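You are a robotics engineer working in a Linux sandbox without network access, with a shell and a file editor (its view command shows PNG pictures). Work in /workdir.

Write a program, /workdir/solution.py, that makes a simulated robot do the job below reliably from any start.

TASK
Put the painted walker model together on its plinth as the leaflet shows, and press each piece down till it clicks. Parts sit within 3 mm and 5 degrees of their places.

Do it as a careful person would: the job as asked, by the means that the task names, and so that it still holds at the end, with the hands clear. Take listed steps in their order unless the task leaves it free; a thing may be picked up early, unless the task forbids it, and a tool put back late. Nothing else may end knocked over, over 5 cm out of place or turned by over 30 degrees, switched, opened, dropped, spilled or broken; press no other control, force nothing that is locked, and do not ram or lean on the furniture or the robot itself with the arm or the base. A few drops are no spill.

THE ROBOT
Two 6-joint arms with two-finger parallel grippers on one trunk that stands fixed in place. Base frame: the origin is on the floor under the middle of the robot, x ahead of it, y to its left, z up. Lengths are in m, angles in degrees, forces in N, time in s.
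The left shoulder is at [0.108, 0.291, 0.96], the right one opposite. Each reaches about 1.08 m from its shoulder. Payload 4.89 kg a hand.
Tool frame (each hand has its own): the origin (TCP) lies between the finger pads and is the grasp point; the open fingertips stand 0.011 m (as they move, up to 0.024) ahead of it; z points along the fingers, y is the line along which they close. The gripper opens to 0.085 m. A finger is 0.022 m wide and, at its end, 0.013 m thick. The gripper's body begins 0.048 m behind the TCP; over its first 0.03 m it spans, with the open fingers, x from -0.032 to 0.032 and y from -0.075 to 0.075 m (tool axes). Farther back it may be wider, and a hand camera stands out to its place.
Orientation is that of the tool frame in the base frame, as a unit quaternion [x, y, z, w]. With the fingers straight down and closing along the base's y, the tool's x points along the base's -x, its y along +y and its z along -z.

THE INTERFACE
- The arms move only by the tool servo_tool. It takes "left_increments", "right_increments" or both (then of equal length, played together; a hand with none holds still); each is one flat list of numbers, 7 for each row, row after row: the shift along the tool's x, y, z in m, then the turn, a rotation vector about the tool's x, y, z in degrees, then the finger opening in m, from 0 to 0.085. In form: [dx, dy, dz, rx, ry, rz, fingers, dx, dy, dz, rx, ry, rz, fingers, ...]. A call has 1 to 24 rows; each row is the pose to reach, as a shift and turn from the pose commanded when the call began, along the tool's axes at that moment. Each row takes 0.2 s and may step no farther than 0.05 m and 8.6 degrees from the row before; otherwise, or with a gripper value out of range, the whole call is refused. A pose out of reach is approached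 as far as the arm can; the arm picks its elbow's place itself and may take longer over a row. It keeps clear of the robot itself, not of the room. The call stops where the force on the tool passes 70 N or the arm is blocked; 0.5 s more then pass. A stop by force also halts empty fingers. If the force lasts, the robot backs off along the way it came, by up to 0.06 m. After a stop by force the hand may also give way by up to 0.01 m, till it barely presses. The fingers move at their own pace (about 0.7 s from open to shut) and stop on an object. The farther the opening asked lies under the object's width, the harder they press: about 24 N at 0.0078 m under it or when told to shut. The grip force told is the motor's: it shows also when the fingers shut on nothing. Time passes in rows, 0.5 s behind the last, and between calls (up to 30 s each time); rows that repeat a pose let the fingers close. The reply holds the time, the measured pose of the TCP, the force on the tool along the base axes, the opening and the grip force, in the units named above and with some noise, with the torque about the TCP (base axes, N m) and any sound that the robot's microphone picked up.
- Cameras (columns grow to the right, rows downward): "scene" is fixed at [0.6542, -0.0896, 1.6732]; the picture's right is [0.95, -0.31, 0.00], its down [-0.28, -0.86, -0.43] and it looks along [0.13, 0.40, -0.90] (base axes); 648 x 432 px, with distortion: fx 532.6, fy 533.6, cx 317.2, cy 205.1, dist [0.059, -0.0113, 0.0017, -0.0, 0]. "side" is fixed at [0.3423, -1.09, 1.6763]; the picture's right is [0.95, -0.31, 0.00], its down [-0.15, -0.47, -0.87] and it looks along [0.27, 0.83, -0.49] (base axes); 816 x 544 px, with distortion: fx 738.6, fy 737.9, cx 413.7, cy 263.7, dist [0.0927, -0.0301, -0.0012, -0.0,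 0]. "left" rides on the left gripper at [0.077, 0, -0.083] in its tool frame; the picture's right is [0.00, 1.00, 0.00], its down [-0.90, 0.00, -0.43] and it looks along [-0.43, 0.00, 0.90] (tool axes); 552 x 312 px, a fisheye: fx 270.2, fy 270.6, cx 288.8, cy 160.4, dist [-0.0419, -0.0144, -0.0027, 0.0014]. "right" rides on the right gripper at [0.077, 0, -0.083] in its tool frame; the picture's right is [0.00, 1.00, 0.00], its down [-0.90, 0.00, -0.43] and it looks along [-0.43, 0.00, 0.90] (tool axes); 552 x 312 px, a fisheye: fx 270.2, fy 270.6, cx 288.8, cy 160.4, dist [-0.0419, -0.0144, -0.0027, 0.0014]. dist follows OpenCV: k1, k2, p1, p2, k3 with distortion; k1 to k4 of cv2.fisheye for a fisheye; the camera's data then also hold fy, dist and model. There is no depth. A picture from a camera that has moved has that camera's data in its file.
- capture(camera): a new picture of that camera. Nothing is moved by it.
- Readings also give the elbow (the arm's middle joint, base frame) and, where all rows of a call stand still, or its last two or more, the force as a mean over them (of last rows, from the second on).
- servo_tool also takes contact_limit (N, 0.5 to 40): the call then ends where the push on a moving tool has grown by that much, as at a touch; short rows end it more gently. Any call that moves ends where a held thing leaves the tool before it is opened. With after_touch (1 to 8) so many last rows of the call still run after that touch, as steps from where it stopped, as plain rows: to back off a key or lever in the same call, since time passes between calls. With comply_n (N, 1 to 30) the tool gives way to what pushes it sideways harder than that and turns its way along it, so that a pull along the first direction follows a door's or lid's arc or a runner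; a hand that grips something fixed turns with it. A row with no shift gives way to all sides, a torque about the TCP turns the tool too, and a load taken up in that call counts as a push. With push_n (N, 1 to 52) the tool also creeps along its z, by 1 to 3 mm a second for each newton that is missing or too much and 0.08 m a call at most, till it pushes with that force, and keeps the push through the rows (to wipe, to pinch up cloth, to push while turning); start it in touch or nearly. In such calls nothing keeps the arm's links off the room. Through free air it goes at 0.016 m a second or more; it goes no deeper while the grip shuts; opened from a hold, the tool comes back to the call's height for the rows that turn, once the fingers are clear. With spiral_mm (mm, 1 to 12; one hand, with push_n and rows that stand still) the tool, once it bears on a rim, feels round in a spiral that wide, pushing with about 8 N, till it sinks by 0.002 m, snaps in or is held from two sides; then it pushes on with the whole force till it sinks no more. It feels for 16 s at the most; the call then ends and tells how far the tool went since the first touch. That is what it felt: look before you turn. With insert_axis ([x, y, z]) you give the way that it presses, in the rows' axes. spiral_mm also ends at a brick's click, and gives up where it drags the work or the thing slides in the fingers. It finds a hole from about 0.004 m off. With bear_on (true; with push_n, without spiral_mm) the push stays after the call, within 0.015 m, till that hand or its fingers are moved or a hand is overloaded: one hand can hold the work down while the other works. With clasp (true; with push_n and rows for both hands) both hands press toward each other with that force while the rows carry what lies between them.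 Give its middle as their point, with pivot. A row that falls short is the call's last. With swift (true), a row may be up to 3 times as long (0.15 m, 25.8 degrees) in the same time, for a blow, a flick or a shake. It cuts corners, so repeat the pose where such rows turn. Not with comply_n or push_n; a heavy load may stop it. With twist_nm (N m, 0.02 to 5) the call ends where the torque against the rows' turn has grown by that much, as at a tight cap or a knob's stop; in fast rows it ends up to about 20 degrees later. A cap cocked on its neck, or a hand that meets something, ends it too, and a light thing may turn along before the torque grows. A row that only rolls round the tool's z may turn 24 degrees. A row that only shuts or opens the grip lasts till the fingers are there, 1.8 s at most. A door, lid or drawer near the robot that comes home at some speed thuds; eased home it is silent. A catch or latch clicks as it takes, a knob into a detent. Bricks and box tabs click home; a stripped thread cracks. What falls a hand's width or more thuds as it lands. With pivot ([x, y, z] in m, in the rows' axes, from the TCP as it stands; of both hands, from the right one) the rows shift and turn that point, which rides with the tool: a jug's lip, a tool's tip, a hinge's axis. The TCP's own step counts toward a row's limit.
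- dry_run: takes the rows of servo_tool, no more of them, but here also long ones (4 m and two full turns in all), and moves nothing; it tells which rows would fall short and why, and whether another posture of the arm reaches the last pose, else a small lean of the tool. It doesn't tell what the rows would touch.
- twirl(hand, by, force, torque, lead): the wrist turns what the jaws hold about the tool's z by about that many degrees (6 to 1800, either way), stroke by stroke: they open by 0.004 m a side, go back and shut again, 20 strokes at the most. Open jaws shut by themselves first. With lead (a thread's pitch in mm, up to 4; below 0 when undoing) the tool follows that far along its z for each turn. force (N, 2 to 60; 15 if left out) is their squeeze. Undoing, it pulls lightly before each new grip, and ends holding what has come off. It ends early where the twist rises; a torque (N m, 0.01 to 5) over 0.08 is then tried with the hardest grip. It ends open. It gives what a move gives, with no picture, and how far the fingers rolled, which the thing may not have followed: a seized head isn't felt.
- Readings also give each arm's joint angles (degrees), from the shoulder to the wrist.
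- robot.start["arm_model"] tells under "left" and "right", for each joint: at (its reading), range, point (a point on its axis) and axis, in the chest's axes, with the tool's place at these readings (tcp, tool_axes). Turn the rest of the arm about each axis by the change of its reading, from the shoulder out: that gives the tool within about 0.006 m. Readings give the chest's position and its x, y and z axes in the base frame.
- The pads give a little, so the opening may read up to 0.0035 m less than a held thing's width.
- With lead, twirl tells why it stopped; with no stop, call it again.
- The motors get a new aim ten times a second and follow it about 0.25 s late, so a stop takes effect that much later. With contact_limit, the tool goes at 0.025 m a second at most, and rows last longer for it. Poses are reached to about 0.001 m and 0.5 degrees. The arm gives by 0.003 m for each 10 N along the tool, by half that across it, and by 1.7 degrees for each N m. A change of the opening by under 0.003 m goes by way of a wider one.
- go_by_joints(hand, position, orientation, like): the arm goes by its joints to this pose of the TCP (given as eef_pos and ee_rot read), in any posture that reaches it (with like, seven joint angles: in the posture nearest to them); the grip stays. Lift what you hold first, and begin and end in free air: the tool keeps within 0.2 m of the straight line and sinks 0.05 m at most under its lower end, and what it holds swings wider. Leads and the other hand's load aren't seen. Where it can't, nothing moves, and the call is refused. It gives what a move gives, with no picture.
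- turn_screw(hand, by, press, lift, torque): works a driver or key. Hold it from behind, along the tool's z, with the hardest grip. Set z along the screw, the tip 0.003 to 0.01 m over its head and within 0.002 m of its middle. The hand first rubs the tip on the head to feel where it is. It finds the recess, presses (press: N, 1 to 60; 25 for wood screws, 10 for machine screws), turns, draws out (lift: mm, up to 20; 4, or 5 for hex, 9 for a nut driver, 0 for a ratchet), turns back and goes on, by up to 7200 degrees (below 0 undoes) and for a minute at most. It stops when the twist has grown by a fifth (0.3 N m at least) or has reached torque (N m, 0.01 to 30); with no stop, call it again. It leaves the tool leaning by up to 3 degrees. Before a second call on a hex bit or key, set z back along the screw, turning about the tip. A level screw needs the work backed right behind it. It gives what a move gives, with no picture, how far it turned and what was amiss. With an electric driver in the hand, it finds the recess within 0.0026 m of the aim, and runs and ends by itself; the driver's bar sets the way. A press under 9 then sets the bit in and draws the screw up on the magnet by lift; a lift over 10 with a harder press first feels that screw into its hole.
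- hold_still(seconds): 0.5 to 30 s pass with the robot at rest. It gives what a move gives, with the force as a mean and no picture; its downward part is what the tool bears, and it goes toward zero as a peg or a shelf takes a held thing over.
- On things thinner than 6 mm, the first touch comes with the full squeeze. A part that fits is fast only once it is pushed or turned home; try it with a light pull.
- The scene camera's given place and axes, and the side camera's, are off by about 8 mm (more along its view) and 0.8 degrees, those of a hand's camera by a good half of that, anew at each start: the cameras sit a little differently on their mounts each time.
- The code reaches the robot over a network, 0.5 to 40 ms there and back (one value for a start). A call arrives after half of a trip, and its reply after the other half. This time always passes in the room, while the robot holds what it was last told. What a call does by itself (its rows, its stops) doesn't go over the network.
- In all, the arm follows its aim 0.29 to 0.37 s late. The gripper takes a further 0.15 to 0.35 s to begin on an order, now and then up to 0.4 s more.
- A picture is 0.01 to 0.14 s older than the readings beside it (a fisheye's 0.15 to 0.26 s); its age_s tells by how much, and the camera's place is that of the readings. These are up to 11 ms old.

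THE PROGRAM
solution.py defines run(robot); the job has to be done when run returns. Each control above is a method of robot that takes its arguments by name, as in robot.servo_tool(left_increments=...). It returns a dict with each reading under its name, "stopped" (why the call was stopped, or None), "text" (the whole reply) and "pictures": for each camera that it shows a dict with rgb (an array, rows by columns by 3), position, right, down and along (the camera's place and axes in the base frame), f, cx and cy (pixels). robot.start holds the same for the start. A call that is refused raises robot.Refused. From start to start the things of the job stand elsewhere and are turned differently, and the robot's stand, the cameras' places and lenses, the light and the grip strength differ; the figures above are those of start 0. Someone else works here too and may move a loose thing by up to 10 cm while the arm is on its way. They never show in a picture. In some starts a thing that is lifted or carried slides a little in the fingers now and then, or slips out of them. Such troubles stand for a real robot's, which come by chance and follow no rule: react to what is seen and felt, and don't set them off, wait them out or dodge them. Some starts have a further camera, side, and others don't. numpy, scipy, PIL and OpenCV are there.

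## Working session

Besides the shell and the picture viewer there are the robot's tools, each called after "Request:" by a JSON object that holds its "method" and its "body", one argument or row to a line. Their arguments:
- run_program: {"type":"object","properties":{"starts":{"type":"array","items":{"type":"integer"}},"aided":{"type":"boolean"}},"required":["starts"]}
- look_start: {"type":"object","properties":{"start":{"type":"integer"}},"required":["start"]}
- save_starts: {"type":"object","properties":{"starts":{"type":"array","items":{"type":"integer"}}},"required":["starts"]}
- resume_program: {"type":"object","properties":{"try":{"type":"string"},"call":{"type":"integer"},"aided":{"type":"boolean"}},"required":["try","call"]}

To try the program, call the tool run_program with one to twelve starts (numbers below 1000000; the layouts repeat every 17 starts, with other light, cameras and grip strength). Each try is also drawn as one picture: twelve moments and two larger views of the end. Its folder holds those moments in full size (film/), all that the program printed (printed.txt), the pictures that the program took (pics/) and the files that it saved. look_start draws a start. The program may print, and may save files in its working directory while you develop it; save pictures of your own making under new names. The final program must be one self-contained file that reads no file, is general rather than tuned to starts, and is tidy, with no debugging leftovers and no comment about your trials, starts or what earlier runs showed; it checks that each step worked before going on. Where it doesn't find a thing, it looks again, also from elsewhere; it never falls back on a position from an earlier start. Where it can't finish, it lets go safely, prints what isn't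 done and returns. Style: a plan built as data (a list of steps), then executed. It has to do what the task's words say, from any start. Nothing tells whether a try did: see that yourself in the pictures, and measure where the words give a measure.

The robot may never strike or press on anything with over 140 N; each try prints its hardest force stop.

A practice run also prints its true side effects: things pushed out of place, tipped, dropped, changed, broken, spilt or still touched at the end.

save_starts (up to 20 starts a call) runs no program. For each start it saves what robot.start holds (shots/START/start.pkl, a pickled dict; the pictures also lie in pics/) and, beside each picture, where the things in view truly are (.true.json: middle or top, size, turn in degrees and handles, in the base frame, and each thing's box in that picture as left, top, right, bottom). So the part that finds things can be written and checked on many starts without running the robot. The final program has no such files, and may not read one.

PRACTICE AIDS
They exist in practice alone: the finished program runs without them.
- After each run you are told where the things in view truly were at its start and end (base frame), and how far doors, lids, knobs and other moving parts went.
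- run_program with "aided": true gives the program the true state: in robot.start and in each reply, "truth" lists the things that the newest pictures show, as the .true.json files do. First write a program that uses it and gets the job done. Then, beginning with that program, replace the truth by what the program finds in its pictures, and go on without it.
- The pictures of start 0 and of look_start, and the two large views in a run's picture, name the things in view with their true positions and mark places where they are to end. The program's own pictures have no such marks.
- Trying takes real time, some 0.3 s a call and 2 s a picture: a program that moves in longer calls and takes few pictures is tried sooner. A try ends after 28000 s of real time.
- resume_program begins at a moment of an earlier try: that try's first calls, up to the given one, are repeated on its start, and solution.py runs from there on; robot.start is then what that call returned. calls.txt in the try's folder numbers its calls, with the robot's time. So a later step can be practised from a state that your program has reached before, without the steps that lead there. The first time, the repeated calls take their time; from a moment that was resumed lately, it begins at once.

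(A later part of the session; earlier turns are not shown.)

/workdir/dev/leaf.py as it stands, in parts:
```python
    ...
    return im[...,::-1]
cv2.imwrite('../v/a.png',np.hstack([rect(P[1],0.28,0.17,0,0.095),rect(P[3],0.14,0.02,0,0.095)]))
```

```bash
cd /workdir; python3 - <<'E'
import pickle,cv2,numpy as np
T,P=pickle.load(open('runs/005_start11/views.pkl','rb'))
ims=[p['rgb'][...,::-1] for p in P[:12]]
cv2.imwrite('v/a.png',np.vstack([np.hstack(ims[i:i+3]) for i in range(0,12,3)]))
T,P=pickle.load(open('runs/005_start16/views.pkl','rb'))
ims=[p['rgb'][...,::-1] for p in P[:12]]
cv2.imwrite('v/b.png',np.vstack([np.hstack(ims[i:i+3]) for i in range(0,12,3)]))
print({k:v for k,v in P[0].items() if k!='rgb'})
E
```

```text
{'position': array([0.6005, 0.2798, 0.9625]), 'right': array([-8.e-04,  1.e+00,  1.e-04]), 'down': array([9.029e-01, 7.000e-04, 4.298e-01]), 'along': array([ 4.298e-01,  4.000e-04, -9.029e-01]), 'f': 270.2, 'cx': 288.8, 'cy': 160.4, 'fy': 270.6, 'dist': array([-0.0419, -0.0144, -0.0027,  0.0014]), 'model': 'fisheye', 'age_s': 0.19, 'tcp': array([0.6775, 0.2801, 0.8802]), 'R': array([[-1.,  0.,  0.],
       [ 0.,  1.,  0.],
       [ 0.,  0., -1.]]), 'cmd': (array([0.6764 , 0.28   , 0.87866]), array([[-1.,  0.,  0.],
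       [ 0.,  1.,  0.],
       [ 0.,  0., -1.]])), 'grip': 0.0853, 'hand': 'left', 'name': 'cal'}
```

View /workdir/v/a.png

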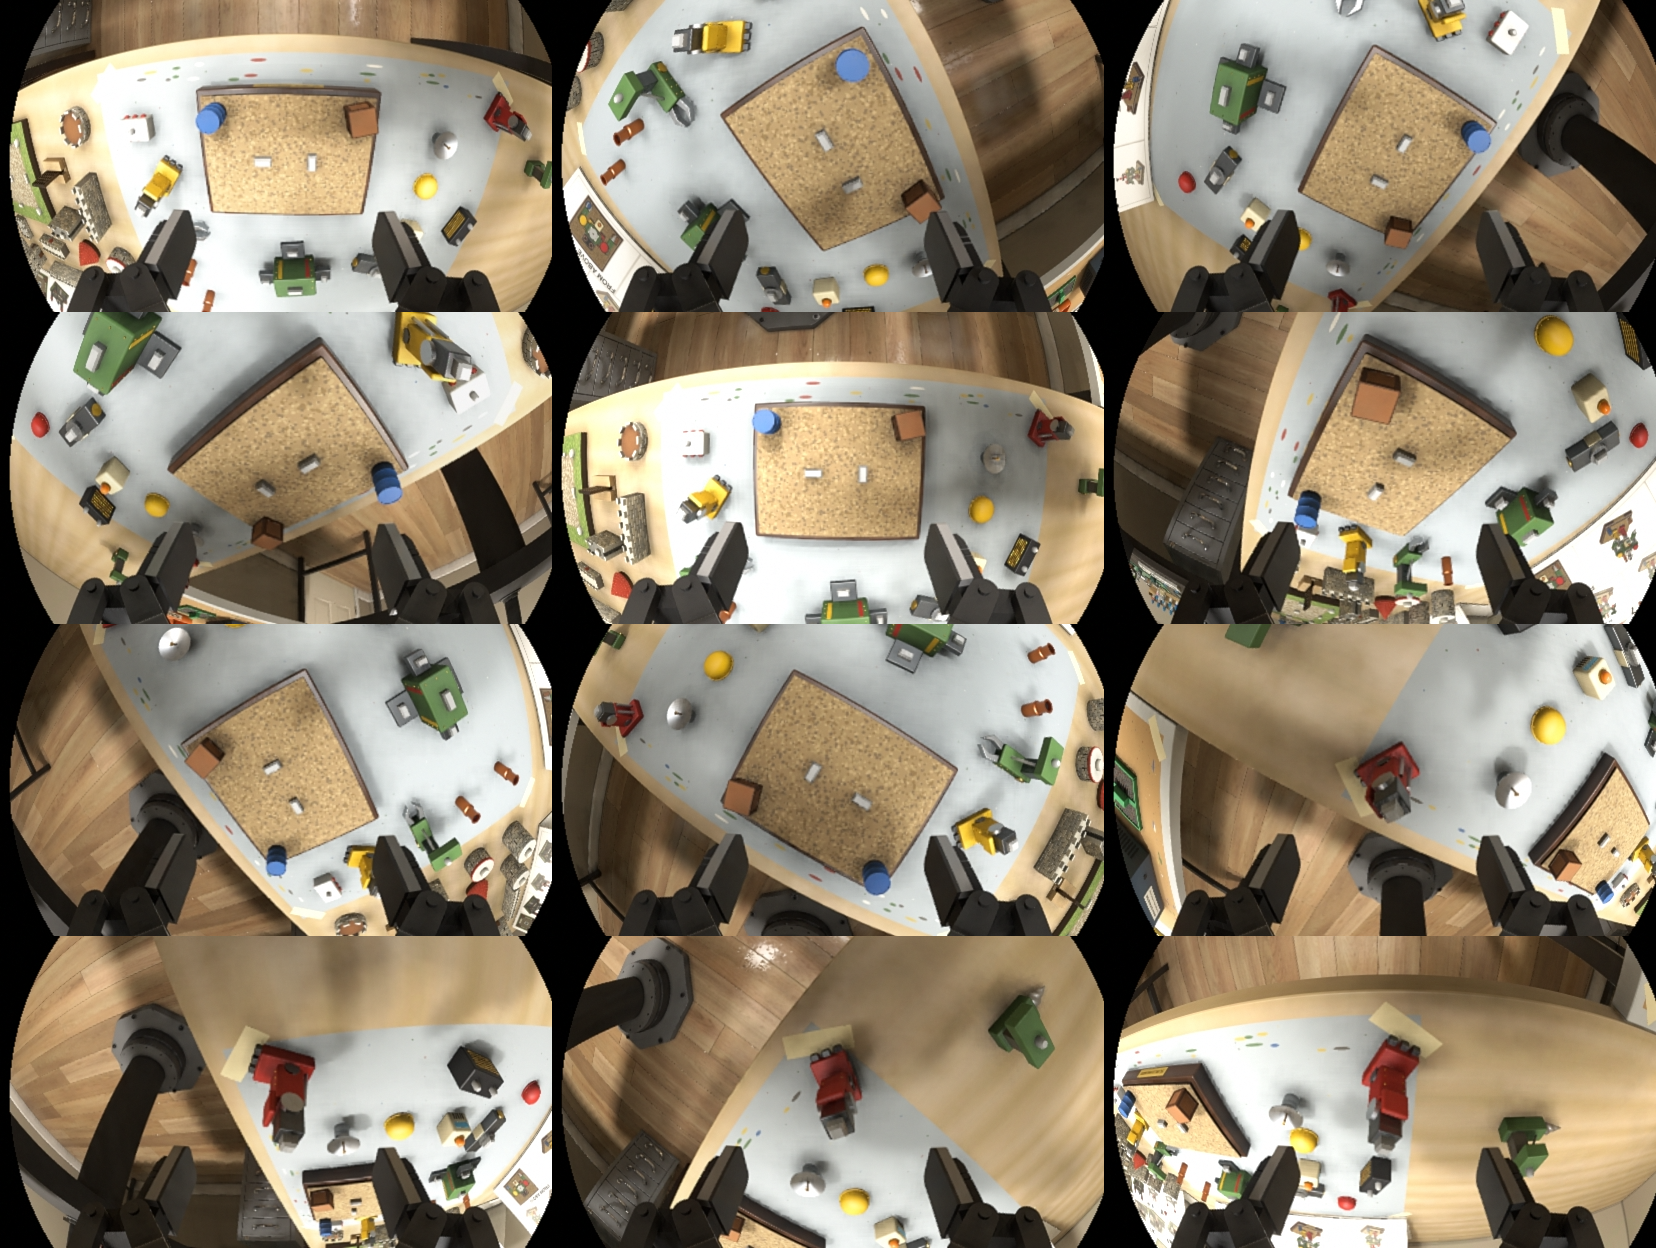

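View /workdir/v/b.png

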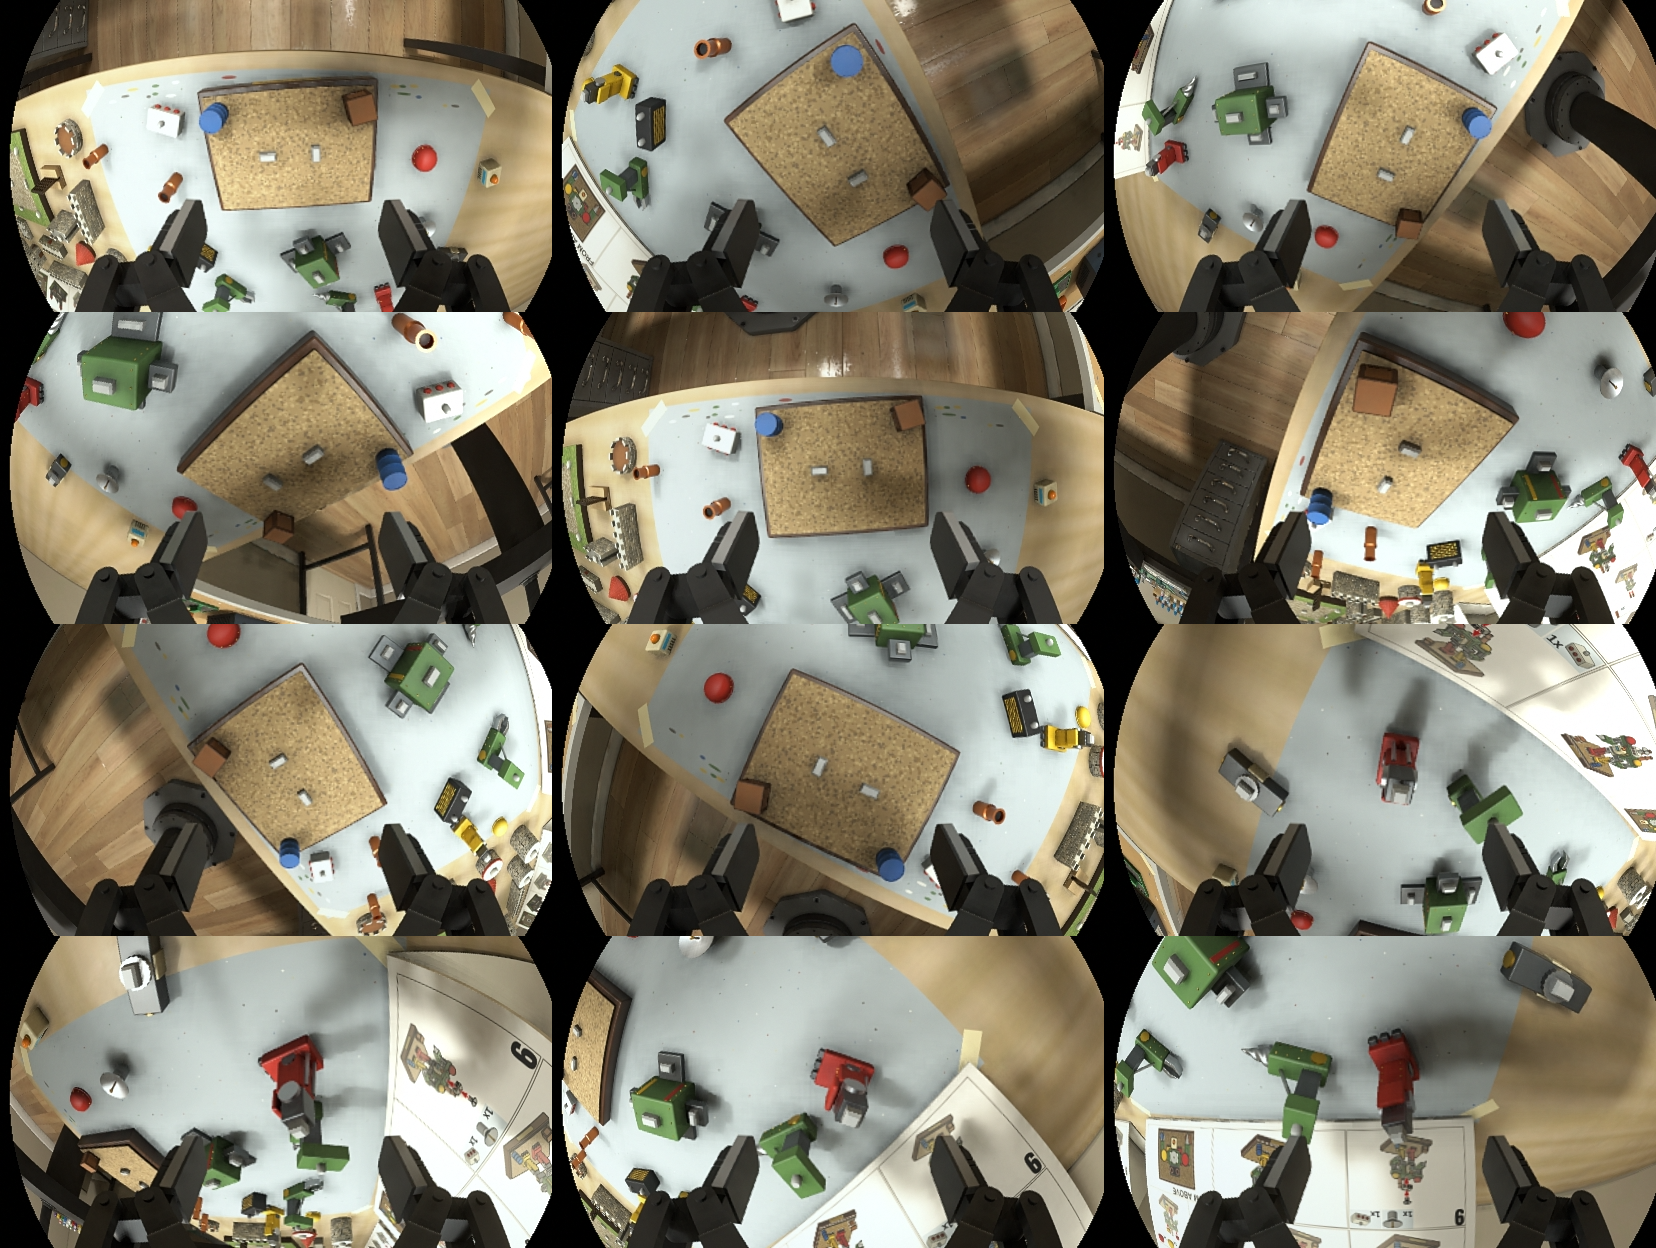

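```bash
cd /workdir/dev; cat > calib.py <<'E'
import numpy as np, cv2, pickle, time
from scipy.spatial.transform import Rotation as Rot
from scipy.optimize import least_squares
np.set_printoptions(precision=4,suppress=True,linewidth=200)
class View:
    def __init__(s,c,fix=None):
        s.c=c;s.rgb=c['rgb'];s.k=np.asarray(c['dist'],float);s.fish=c['model']=='fisheye'
        s.f=np.array([c['f'],c['fy']]);s.pp=np.array([c['cx'],c['cy']])
        s.R0=Rot.from_matrix(np.array([c['right'],c['down'],c['along']]).T).as_matrix();s.p0=np.array(c['position'],float)
        s.set(np.zeros(6) if fix is None else fix)
    def set(s,fix):
        s.p=s.p0+s.R0@fix[:3];s.R=s.R0@Rot.from_rotvec(fix[3:6]).as_matrix()
    def proj(s,P):
        q=(np.asarray(P,float)-s.p)@s.R;k=s.k
        if s.fish:
            r=np.hypot(q[...,0],q[...,1])+1e-12;t=np.arctan2(r,q[...,2]);t2=t*t
            xy=q[...,:2]*(t*(1+t2*(k[0]+t2*(k[1]+t2*(k[2]+t2*k[3]))))/r)[...,None]
        else:
            a,b=q[...,0]/q[...,2],q[...,1]/q[...,2];r2=a*a+b*b;g=1+k[0]*r2+k[1]*r2*r2+k[4]*r2**3
            xy=np.stack([a*g+2*k[2]*a*b+k[3]*(r2+2*a*a),b*g+k[2]*(r2+2*b*b)+2*k[3]*a*b],-1)
        return xy*s.f+s.pp
    def local(s,uv):
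        xy=(np.asarray(uv,float)-s.pp)/s.f;k=s.k
        if s.fish:
            r=np.linalg.norm(xy,axis=-1)+1e-12;t=r.copy()
            for _ in range(8):
                t2=t*t;t=r/(1+t2*(k[0]+t2*(k[1]+t2*(k[2]+t2*k[3]))))
            return np.concatenate([xy*(np.sin(t)/r)[...,None],np.cos(t)[...,None]],-1)
        n=cv2.undistortPoints(xy.reshape(-1,1,2),np.eye(3),k).reshape(xy.shape)
        d=np.concatenate([n,np.ones(xy.shape[:-1]+(1,))],-1);return d/np.linalg.norm(d,axis=-1,keepdims=True)
    def rays(s,uv): return s.local(uv)@s.R.T
    def plane(s,uv,z):
        d=s.rays(uv);return s.p+d*((z-s.p[2])/d[...,2])[...,None]
    def sample(s,P,img=None,interp=cv2.INTER_CUBIC):
        uv=s.proj(P).astype(np.float32)
        return cv2.remap(s.rgb if img is None else img,uv[...,0],uv[...,1],interp)
def rz(a): return Rot.from_euler('z',a,degrees=True).as_matrix()
def calibrate(pics,centre,yaw,z=0.757,verbose=True,intr=False):
    V=[View(c) for c in pics];x=np.r_[np.zeros(6),z];px=0.0005
    gx,gy=np.meshgrid(np.arange(-170,171)*px,np.arange(-150,151)*px)
    G=np.stack([gx,gy,0*gx],-1)@rz(yaw).T+[centre[0],centre[1],0]
    spots=[(u,v) for u in np.arange(-54,55,12) for v in np.arange(-42,43,12) if not(abs(u)>40 and v<-20) and not (abs(u)<36 and -14<v<12)]
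    for it,reach in enumerate([36,6,2]):
        O=[]
        for v in V:
            v.set(x);g=cv2.cvtColor(v.sample(G+[0,0,x[6]]),cv2.COLOR_RGB2GRAY).astype(np.float32)
            O.append(cv2.GaussianBlur(g,(0,0),1.)-cv2.GaussianBlur(g,(0,0),4))
        A=[];B=[];I=[];J=[];h=14
        for i in range(len(V)):
          for j in range(i+1,len(V)):
            if it==0 and i>0: continue
            for u,w in spots:
                a,b=int(170+u*2),int(150+w*2)
                m=cv2.matchTemplate(O[j][b-h-reach:b+h+reach+1,a-h-reach:a+h+reach+1],O[i][b-h:b+h+1,a-h:a+h+1],cv2.TM_CCOEFF_NORMED)
                _,s,_,(c,r)=cv2.minMaxLoc(m)
                if s<0.6 or min(c,r)==0 or max(c,r)==2*reach: continue
                sub=lambda l,m0,r:0.5*(l-r)/(l-2*m0+r)
                d=np.array([c+sub(*m[r,c-1:c+2])-reach,r+sub(*m[r-1:r+2,c])-reach,0])*px
                P=G[b,a]+[0,0,x[6]]
                A.append(V[i].proj(P));B.append(V[j].proj(P+rz(yaw)@d));I.append(i);J.append(j)
        A=np.array(A);B=np.array(B);I=np.array(I);J=np.array(J)
        def res(x):
            r=np.zeros((len(A),2))
            for i,v in enumerate(V):
                v.set(x)
                if intr and it==2: v.f=np.array([v.c['f'],v.c['fy']])*(1+x[7]);v.pp=np.array([v.c['cx'],v.c['cy']])+x[8:10]*100
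                r[I==i]+=v.plane(A[I==i],x[6])[:,:2];r[J==i]-=v.plane(B[J==i],x[6])[:,:2]
            return r.ravel()*1000
        if intr and it==2:x=np.r_[x,0,0,0]
        s=least_squares(res,x,loss='soft_l1',f_scale=0.3 if it==0 else 0.15,x_scale=0.001);x=s.x
        if verbose:print(len(A),np.median(np.abs(s.fun)),x[:3]*1000,np.degrees(x[3:6]),x[6:])
    return x
if __name__=='__main__':
    for st in (11,16):
        T,P=pickle.load(open(f'../runs/005_start{st}/views.pkl','rb'))
        t=time.time()
        x=calibrate(P[:8],T[0]['centre'],T[0]['yaw']);print(time.time()-t)
        np.save(f'fix{st}.npy',x)
        calibrate(P[:8],T[0]['centre'],T[0]['yaw'],intr=True)
        calibrate(P[1:8:2],T[0]['centre'],T[0]['yaw'])
        calibrate([P[k] for k in (2,4,5,7)],T[0]['centre'],T[0]['yaw'])
E
python3 calib.py
```

```text
408 0.14492305645197323 [ 3.6057 -1.3396 -1.199 ] [ 0.0082 -0.3637 -0.0004] [0.7612]
1661 0.14038318406611738 [ 3.187  -1.7528 -0.3805] [-0.1419 -0.2319 -0.2082] [0.7613]
1661 0.1334670359405543 [ 3.1866 -1.7399 -0.3808] [-0.1385 -0.2316 -0.1968] [0.7613]
2.3820927143096924
408 0.14492305645197323 [ 3.6057 -1.3396 -1.199 ] [ 0.0082 -0.3637 -0.0004] [0.7612]
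1661 0.14038318406611738 [ 3.187  -1.7528 -0.3805] [-0.1419 -0.2319 -0.2082] [0.7613]
1661 0.13385975815147222 [ 3.1595 -1.796  -0.3821] [-0.039  -0.2752 -0.1925] [ 0.7613  0.0065 -0.0022 -0.0055]
175 0.06173375717999363 [ 2.3877 -1.0826 76.3763] [-0.0964 -0.4459  0.2331] [0.7617]
131 0.06418372040326026 [  0.4068  -0.1232 190.233 ] [  7.4658 -40.1604  53.1732] [0.7623]Traceback (most recent call last):
  File "/workdir/dev/calib.py", line 80, in <module>
    calibrate(P[1:8:2],T[0]['centre'],T[0]['yaw'])
    ~~~~~~~~~^^^^^^^^^^^^^^^^^^^^^^^^^^^^^^^^^^^^^
  File "/workdir/dev/calib.py", line 70, in calibrate
    s=least_squares(res,x,loss='soft_l1',f_scale=0.3 if it==0 else 0.15,x_scale=0.001);x=s.x
    return func(*args, **kwargs)
    vector_fun = VectorFunction(
        fun_wrapped,
    ...<6 lines>...
        workers=workers
    )
    self._update_fun()
    ~~~~~~~~~~~~~~~~^^
    self.f = self.fun_wrapped(xp_copy(self.x))
             ~~~~~~~~~~~~~~~~^^^^^^^^^^^^^^^^^
    return np.atleast_1d(self.fun(x))
                         ~~~~~~~~^^^
    return self.f(x, *self.args, **self.kwargs)
           ~~~~~~^^^^^^^^^^^^^^^^^^^^^^^^^^^^^^
  File "/workdir/dev/calib.py", line 67, in res
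    r[I==i]+=v.plane(A[I==i],x[6])[:,:2];r[J==i]-=v.plane(B[J==i],x[6])[:,:2]
             ~~~~~~~^^^^^^^^^^^^^^
  File "/workdir/dev/calib.py", line 33, in plane
    d=s.rays(uv);return s.p+d*((z-s.p[2])/d[...,2])[...,None]
  File "/workdir/dev/calib.py", line 31, in rays
    def rays(s,uv): return s.local(uv)@s.R.T
                           ~~~~~~~^^^^
  File "/workdir/dev/calib.py", line 23, in local
    xy=(np.asarray(uv,float)-s.pp)/s.f;k=s.k
        ~~~~~~~~~~~~~~~~~~~~^~~~~
ValueError: operands could not be broadcast together with shapes (0,) (2,) 
```

```bash
cd /workdir/dev; python3 - <<'E'
import re
s=open('calib.py').read()
s=s.replace("            return r.ravel()*1000","            return np.r_[r.ravel()*1000,x[:3]*50,x[3:6]*25]")
s=s.replace("    return x\n","""    if verbose:
        r=s.fun[:-6].reshape(-1,2)
        print(np.array([np.median(np.r_[r[I==i],-r[J==i]],0) for i in range(len(V))]).T)
    return x
""")
s=s.replace("        if verbose:print","        if verbose and it==2:print")
s=s.replace("calibrate(P[1:8:2],","calibrate(P[1:8],")
open('calib.py','w').write(s)
E
python3 calib.py
```

```text
1661 0.13322024290540746 [ 3.1862 -1.7394 -0.3804] [-0.1384 -0.2315 -0.1962] [0.7613]
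[[ 0.3205 -0.0219 -0.0447  0.1693 -0.163  -0.0215  0.0694 -0.0637]
 [ 0.184   0.0922  0.0269 -0.0636 -0.1352 -0.1462  0.2211 -0.0891]]
2.148935556411743
1661 0.13354683318828053 [ 3.1607 -1.7967 -0.38  ] [-0.0368 -0.2487 -0.1923] [ 0.7613  0.0065 -0.0009 -0.0056]
[[ 0.3279 -0.0279 -0.0515  0.1694 -0.1588 -0.0141  0.0657 -0.0616]
 [ 0.1754  0.0815  0.0337 -0.0629 -0.1334 -0.1395  0.2148 -0.0952]]
1242 0.10550141622445164 [ 2.9681 -2.029  -0.0125] [-0.2236 -0.1669 -0.2229] [0.7613]
[[-0.0029 -0.0932  0.1837 -0.0903  0.0381  0.0946 -0.0469]
 [ 0.1238  0.0715 -0.034  -0.0749 -0.1495  0.1561 -0.0884]]
355 0.043551988438833567 [ 2.5902 -1.6576 -0.5027] [-0.1305 -0.0654 -0.2274] [0.7615]
[[ 0.0317 -0.0318  0.0211 -0.0181]
 [ 0.0221 -0.0088  0.019  -0.0167]]
1651 0.11918111909262064 [-1.7921  2.2937 -4.2857] [-0.5097 -0.1253 -0.2773] [0.7616]
[[ 0.0393  0.0533 -0.1694 -0.0233  0.0485  0.1514 -0.2083 -0.0117]
 [-0.0819 -0.0747 -0.11   -0.0467  0.1085  0.1224 -0.0013  0.2425]]
2.129380226135254
1651 0.11785974348275387 [-1.8108  2.3561 -4.241 ] [-0.8572 -0.3748 -0.2733] [ 0.7616 -0.0041 -0.0118  0.0166]
[[ 0.0312  0.0628 -0.1722 -0.0261  0.0495  0.1486 -0.211  -0.0048]
 [-0.084  -0.0702 -0.1118 -0.0434  0.1067  0.1197  0.0016  0.2357]]
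1241 0.12550715779374721 [-1.5798  2.2664 -3.9859] [-0.5184 -0.1863 -0.2685] [0.7616]
[[ 0.071  -0.1474 -0.0206  0.0711  0.1725 -0.2466 -0.0139]
 [-0.0907 -0.1014 -0.0584  0.0585  0.0866 -0.0142  0.2243]]
351 0.12191707519970674 [-1.2511  1.9082 -3.7833] [-0.6136 -0.2873 -0.2718] [0.7616]
[[-0.1295  0.0771  0.1102 -0.039 ]
 [-0.1235 -0.1239  0.0693  0.2435]]
```

```bash
cd /workdir/dev; cat > crops.py <<'E'
from calib import *
import sys
def load(st):
    T,P=pickle.load(open(f'../runs/005_start{st}/views.pkl','rb'))
    x=np.load(f'fix{st}.npy')
    return T,[View(c,x) for c in P]
def zoom(v,c,half,n=380):
    a=c-v.p;d=np.linalg.norm(a);a/=d
    r=np.cross(a,[0,0,1.]);r/=np.linalg.norm(r);dn=np.cross(a,r)
    g=(np.arange(n)-(n-1)/2)/n*2*half
    X,Y=np.meshgrid(g,g)
    im=v.sample(c+X[...,None]*r+Y[...,None]*dn)
    def pr(P):
        q=P-v.p;q=q/(q@a)[...,None]*d
        return np.stack([q@r,q@dn],-1)/(2*half)*n+(n-1)/2
    return np.ascontiguousarray(im[...,::-1]),pr
def gam(im,g=0.7): return (255*(im/255.)**g).astype(np.uint8)
def sheet(ims,w=5):
    while len(ims)%w: ims.append(np.zeros_like(ims[0]))
    return np.vstack([np.hstack(ims[i:i+w]) for i in range(0,len(ims),w)])
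if __name__=='__main__':
    name=sys.argv[1];ims=[]
    for st in (11,16):
        T,V=load(st)
        t=[t for t in T if name in t['name']][0]
        for v in V:
            if v.c['name']==t['name'] and np.linalg.norm(v.c['cmd'][0][:2]-t['centre'][:2])<0.06:
                c=np.array(t['centre']);im,_=zoom(v,c,np.linalg.norm(t['size'])*0.52)
                d=rz(-t['yaw'])@(v.p-c)
                im=gam(im);cv2.putText(im,'%d az%d el%d'%(st,np.degrees(np.arctan2(d[1],d[0])),np.degrees(np.arctan2(d[2],np.hypot(*d[:2])))),(3,14),0,0.5,(255,0,255),1)
                ims.append(im)
    cv2.imwrite('../v/a.png',sheet(ims[:15]))
E
python3 crops.py "yellow leg"
```

```text
(no output)
```

View /workdir/v/a.png

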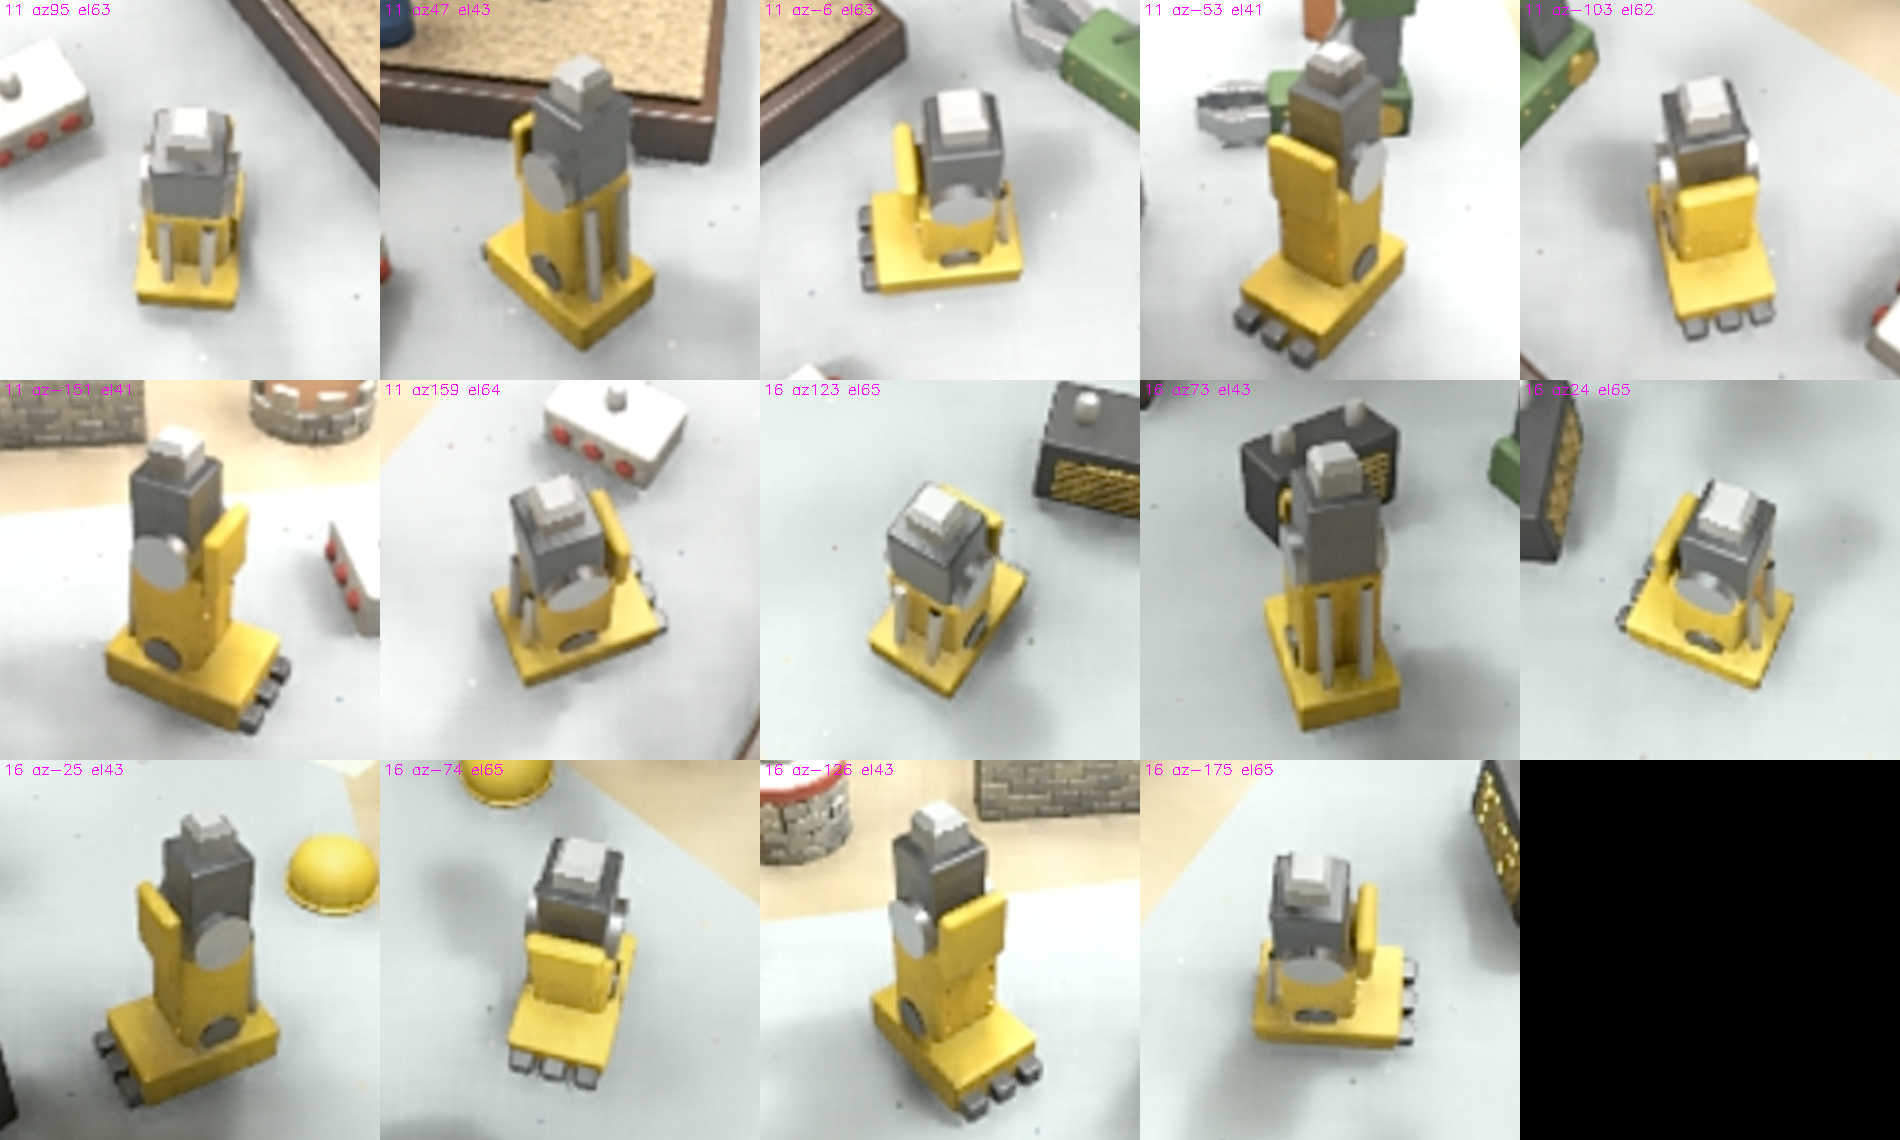

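```bash
cd /workdir/dev; for n in hip torso drill claw; do python3 crops.py $n; cp ../v/a.png ../v/$n.png; done
```

```text
(no output)
```

View /workdir/v/hip.png

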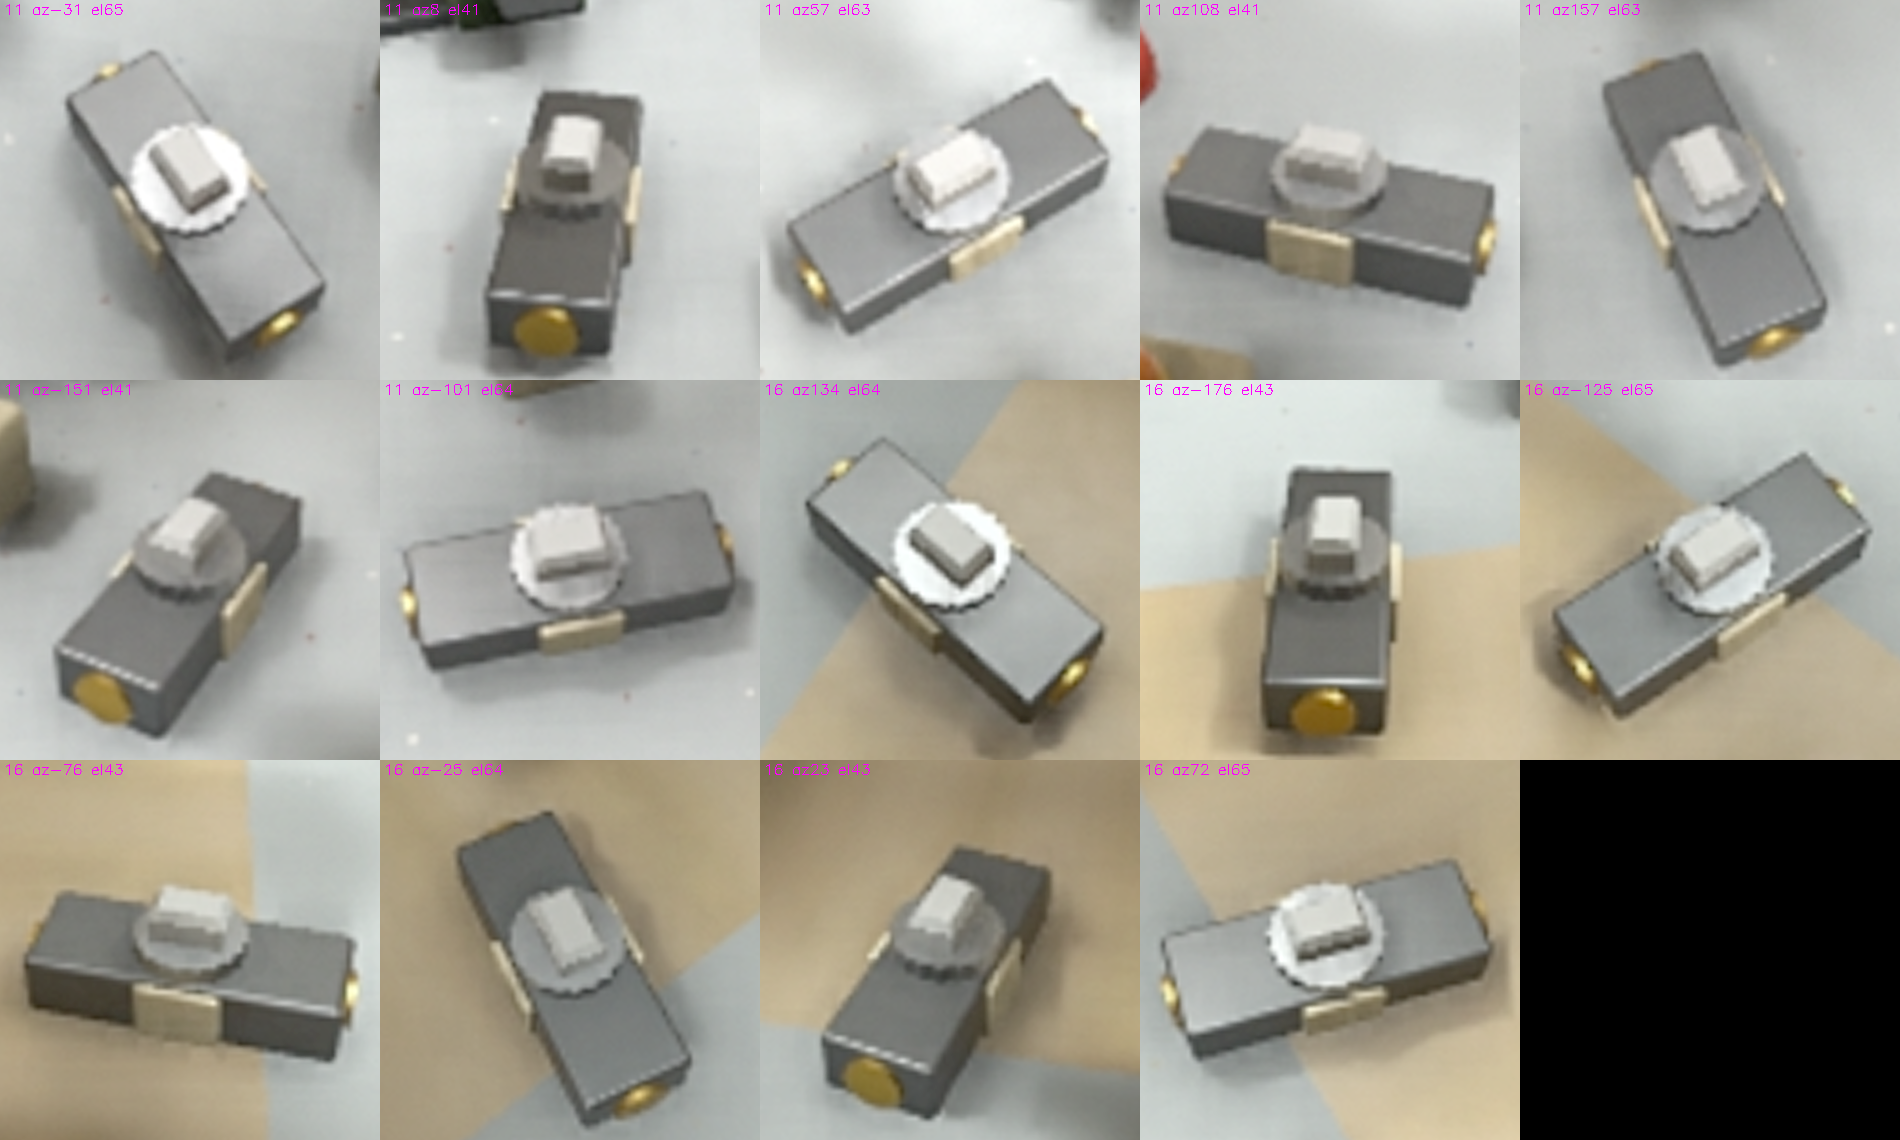

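View /workdir/v/torso.png

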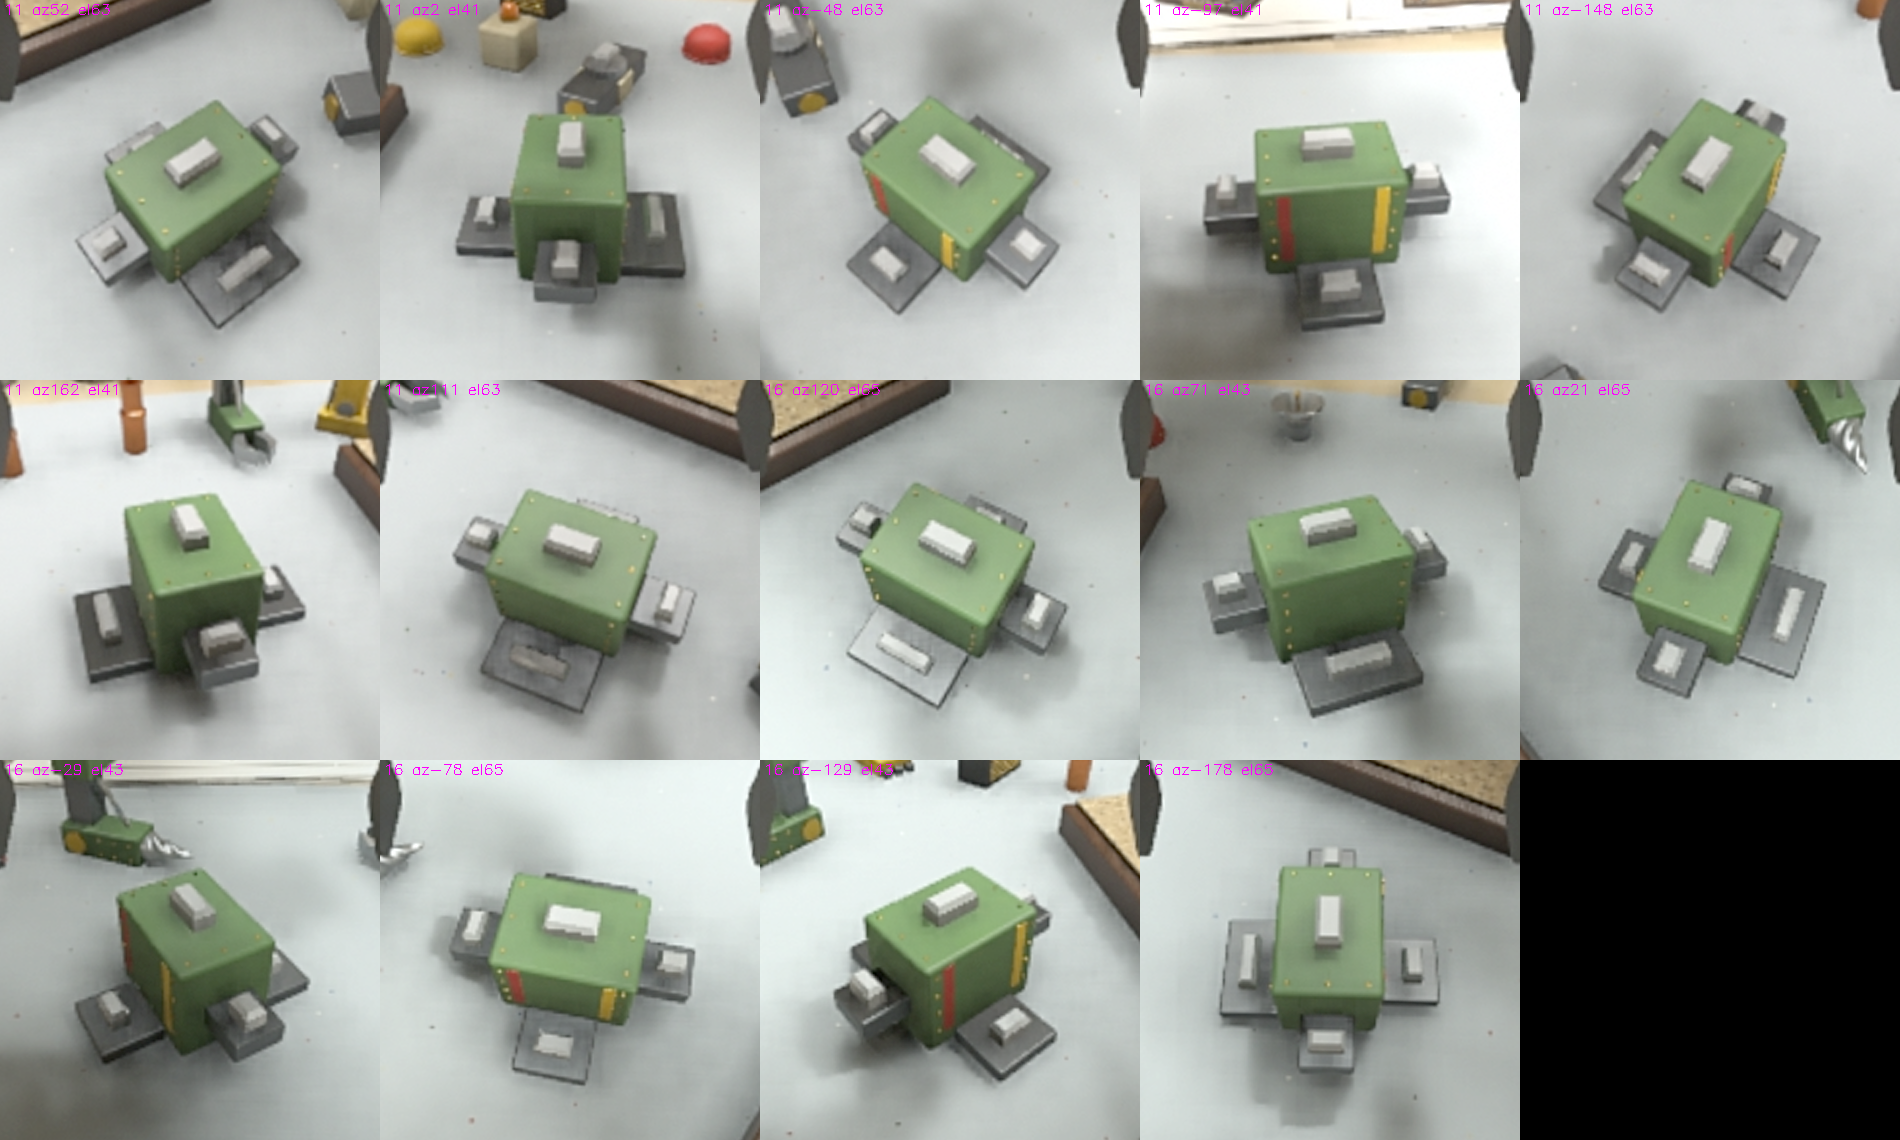

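View /workdir/v/claw.png

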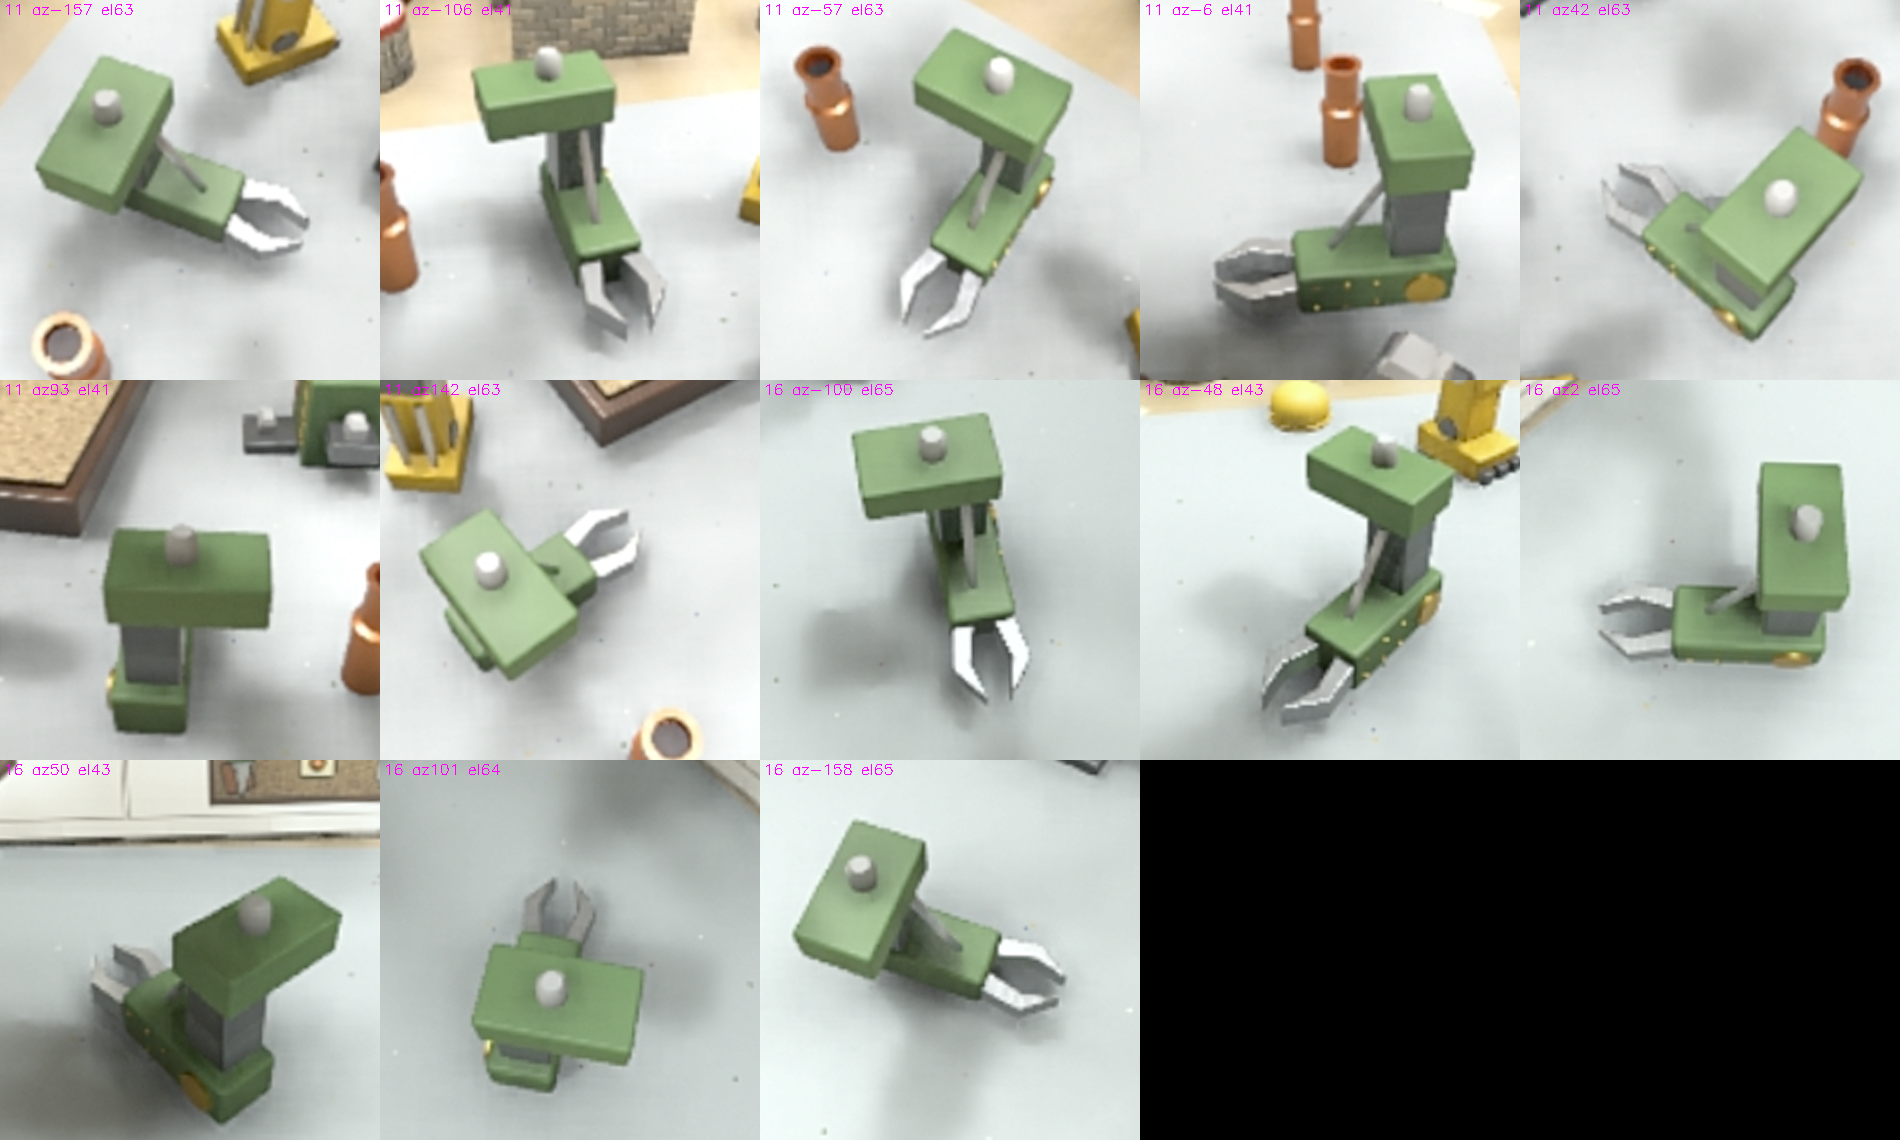

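```bash
cd /workdir/dev; python3 - <<'E'
from crops import *
ims=[]
T,V=load(11)
for name in ['cockpit','engine','pipe','red shoulder','pod','dish','drill']:
    t=[t for t in T if name in t['name']][0];row=[]
    for v in V:
        if v.c['name']==t['name'] and np.linalg.norm(v.c['cmd'][0][:2]-t['centre'][:2])<0.06:
            c=np.array(t['centre']);im,_=zoom(v,c,np.linalg.norm(t['size'])*0.52,240)
            d=rz(-t['yaw'])@(v.p-c)
            im=gam(im);cv2.putText(im,'az%d el%d'%(np.degrees(np.arctan2(d[1],d[0])),np.degrees(np.arctan2(d[2],np.hypot(*d[:2])))),(3,14),0,0.5,(255,0,255),1)
            row.append(im)
    ims.append(sheet(row[:7],7))
cv2.imwrite('../v/a.png',np.vstack(ims))
E
```

```text
(no output)
```

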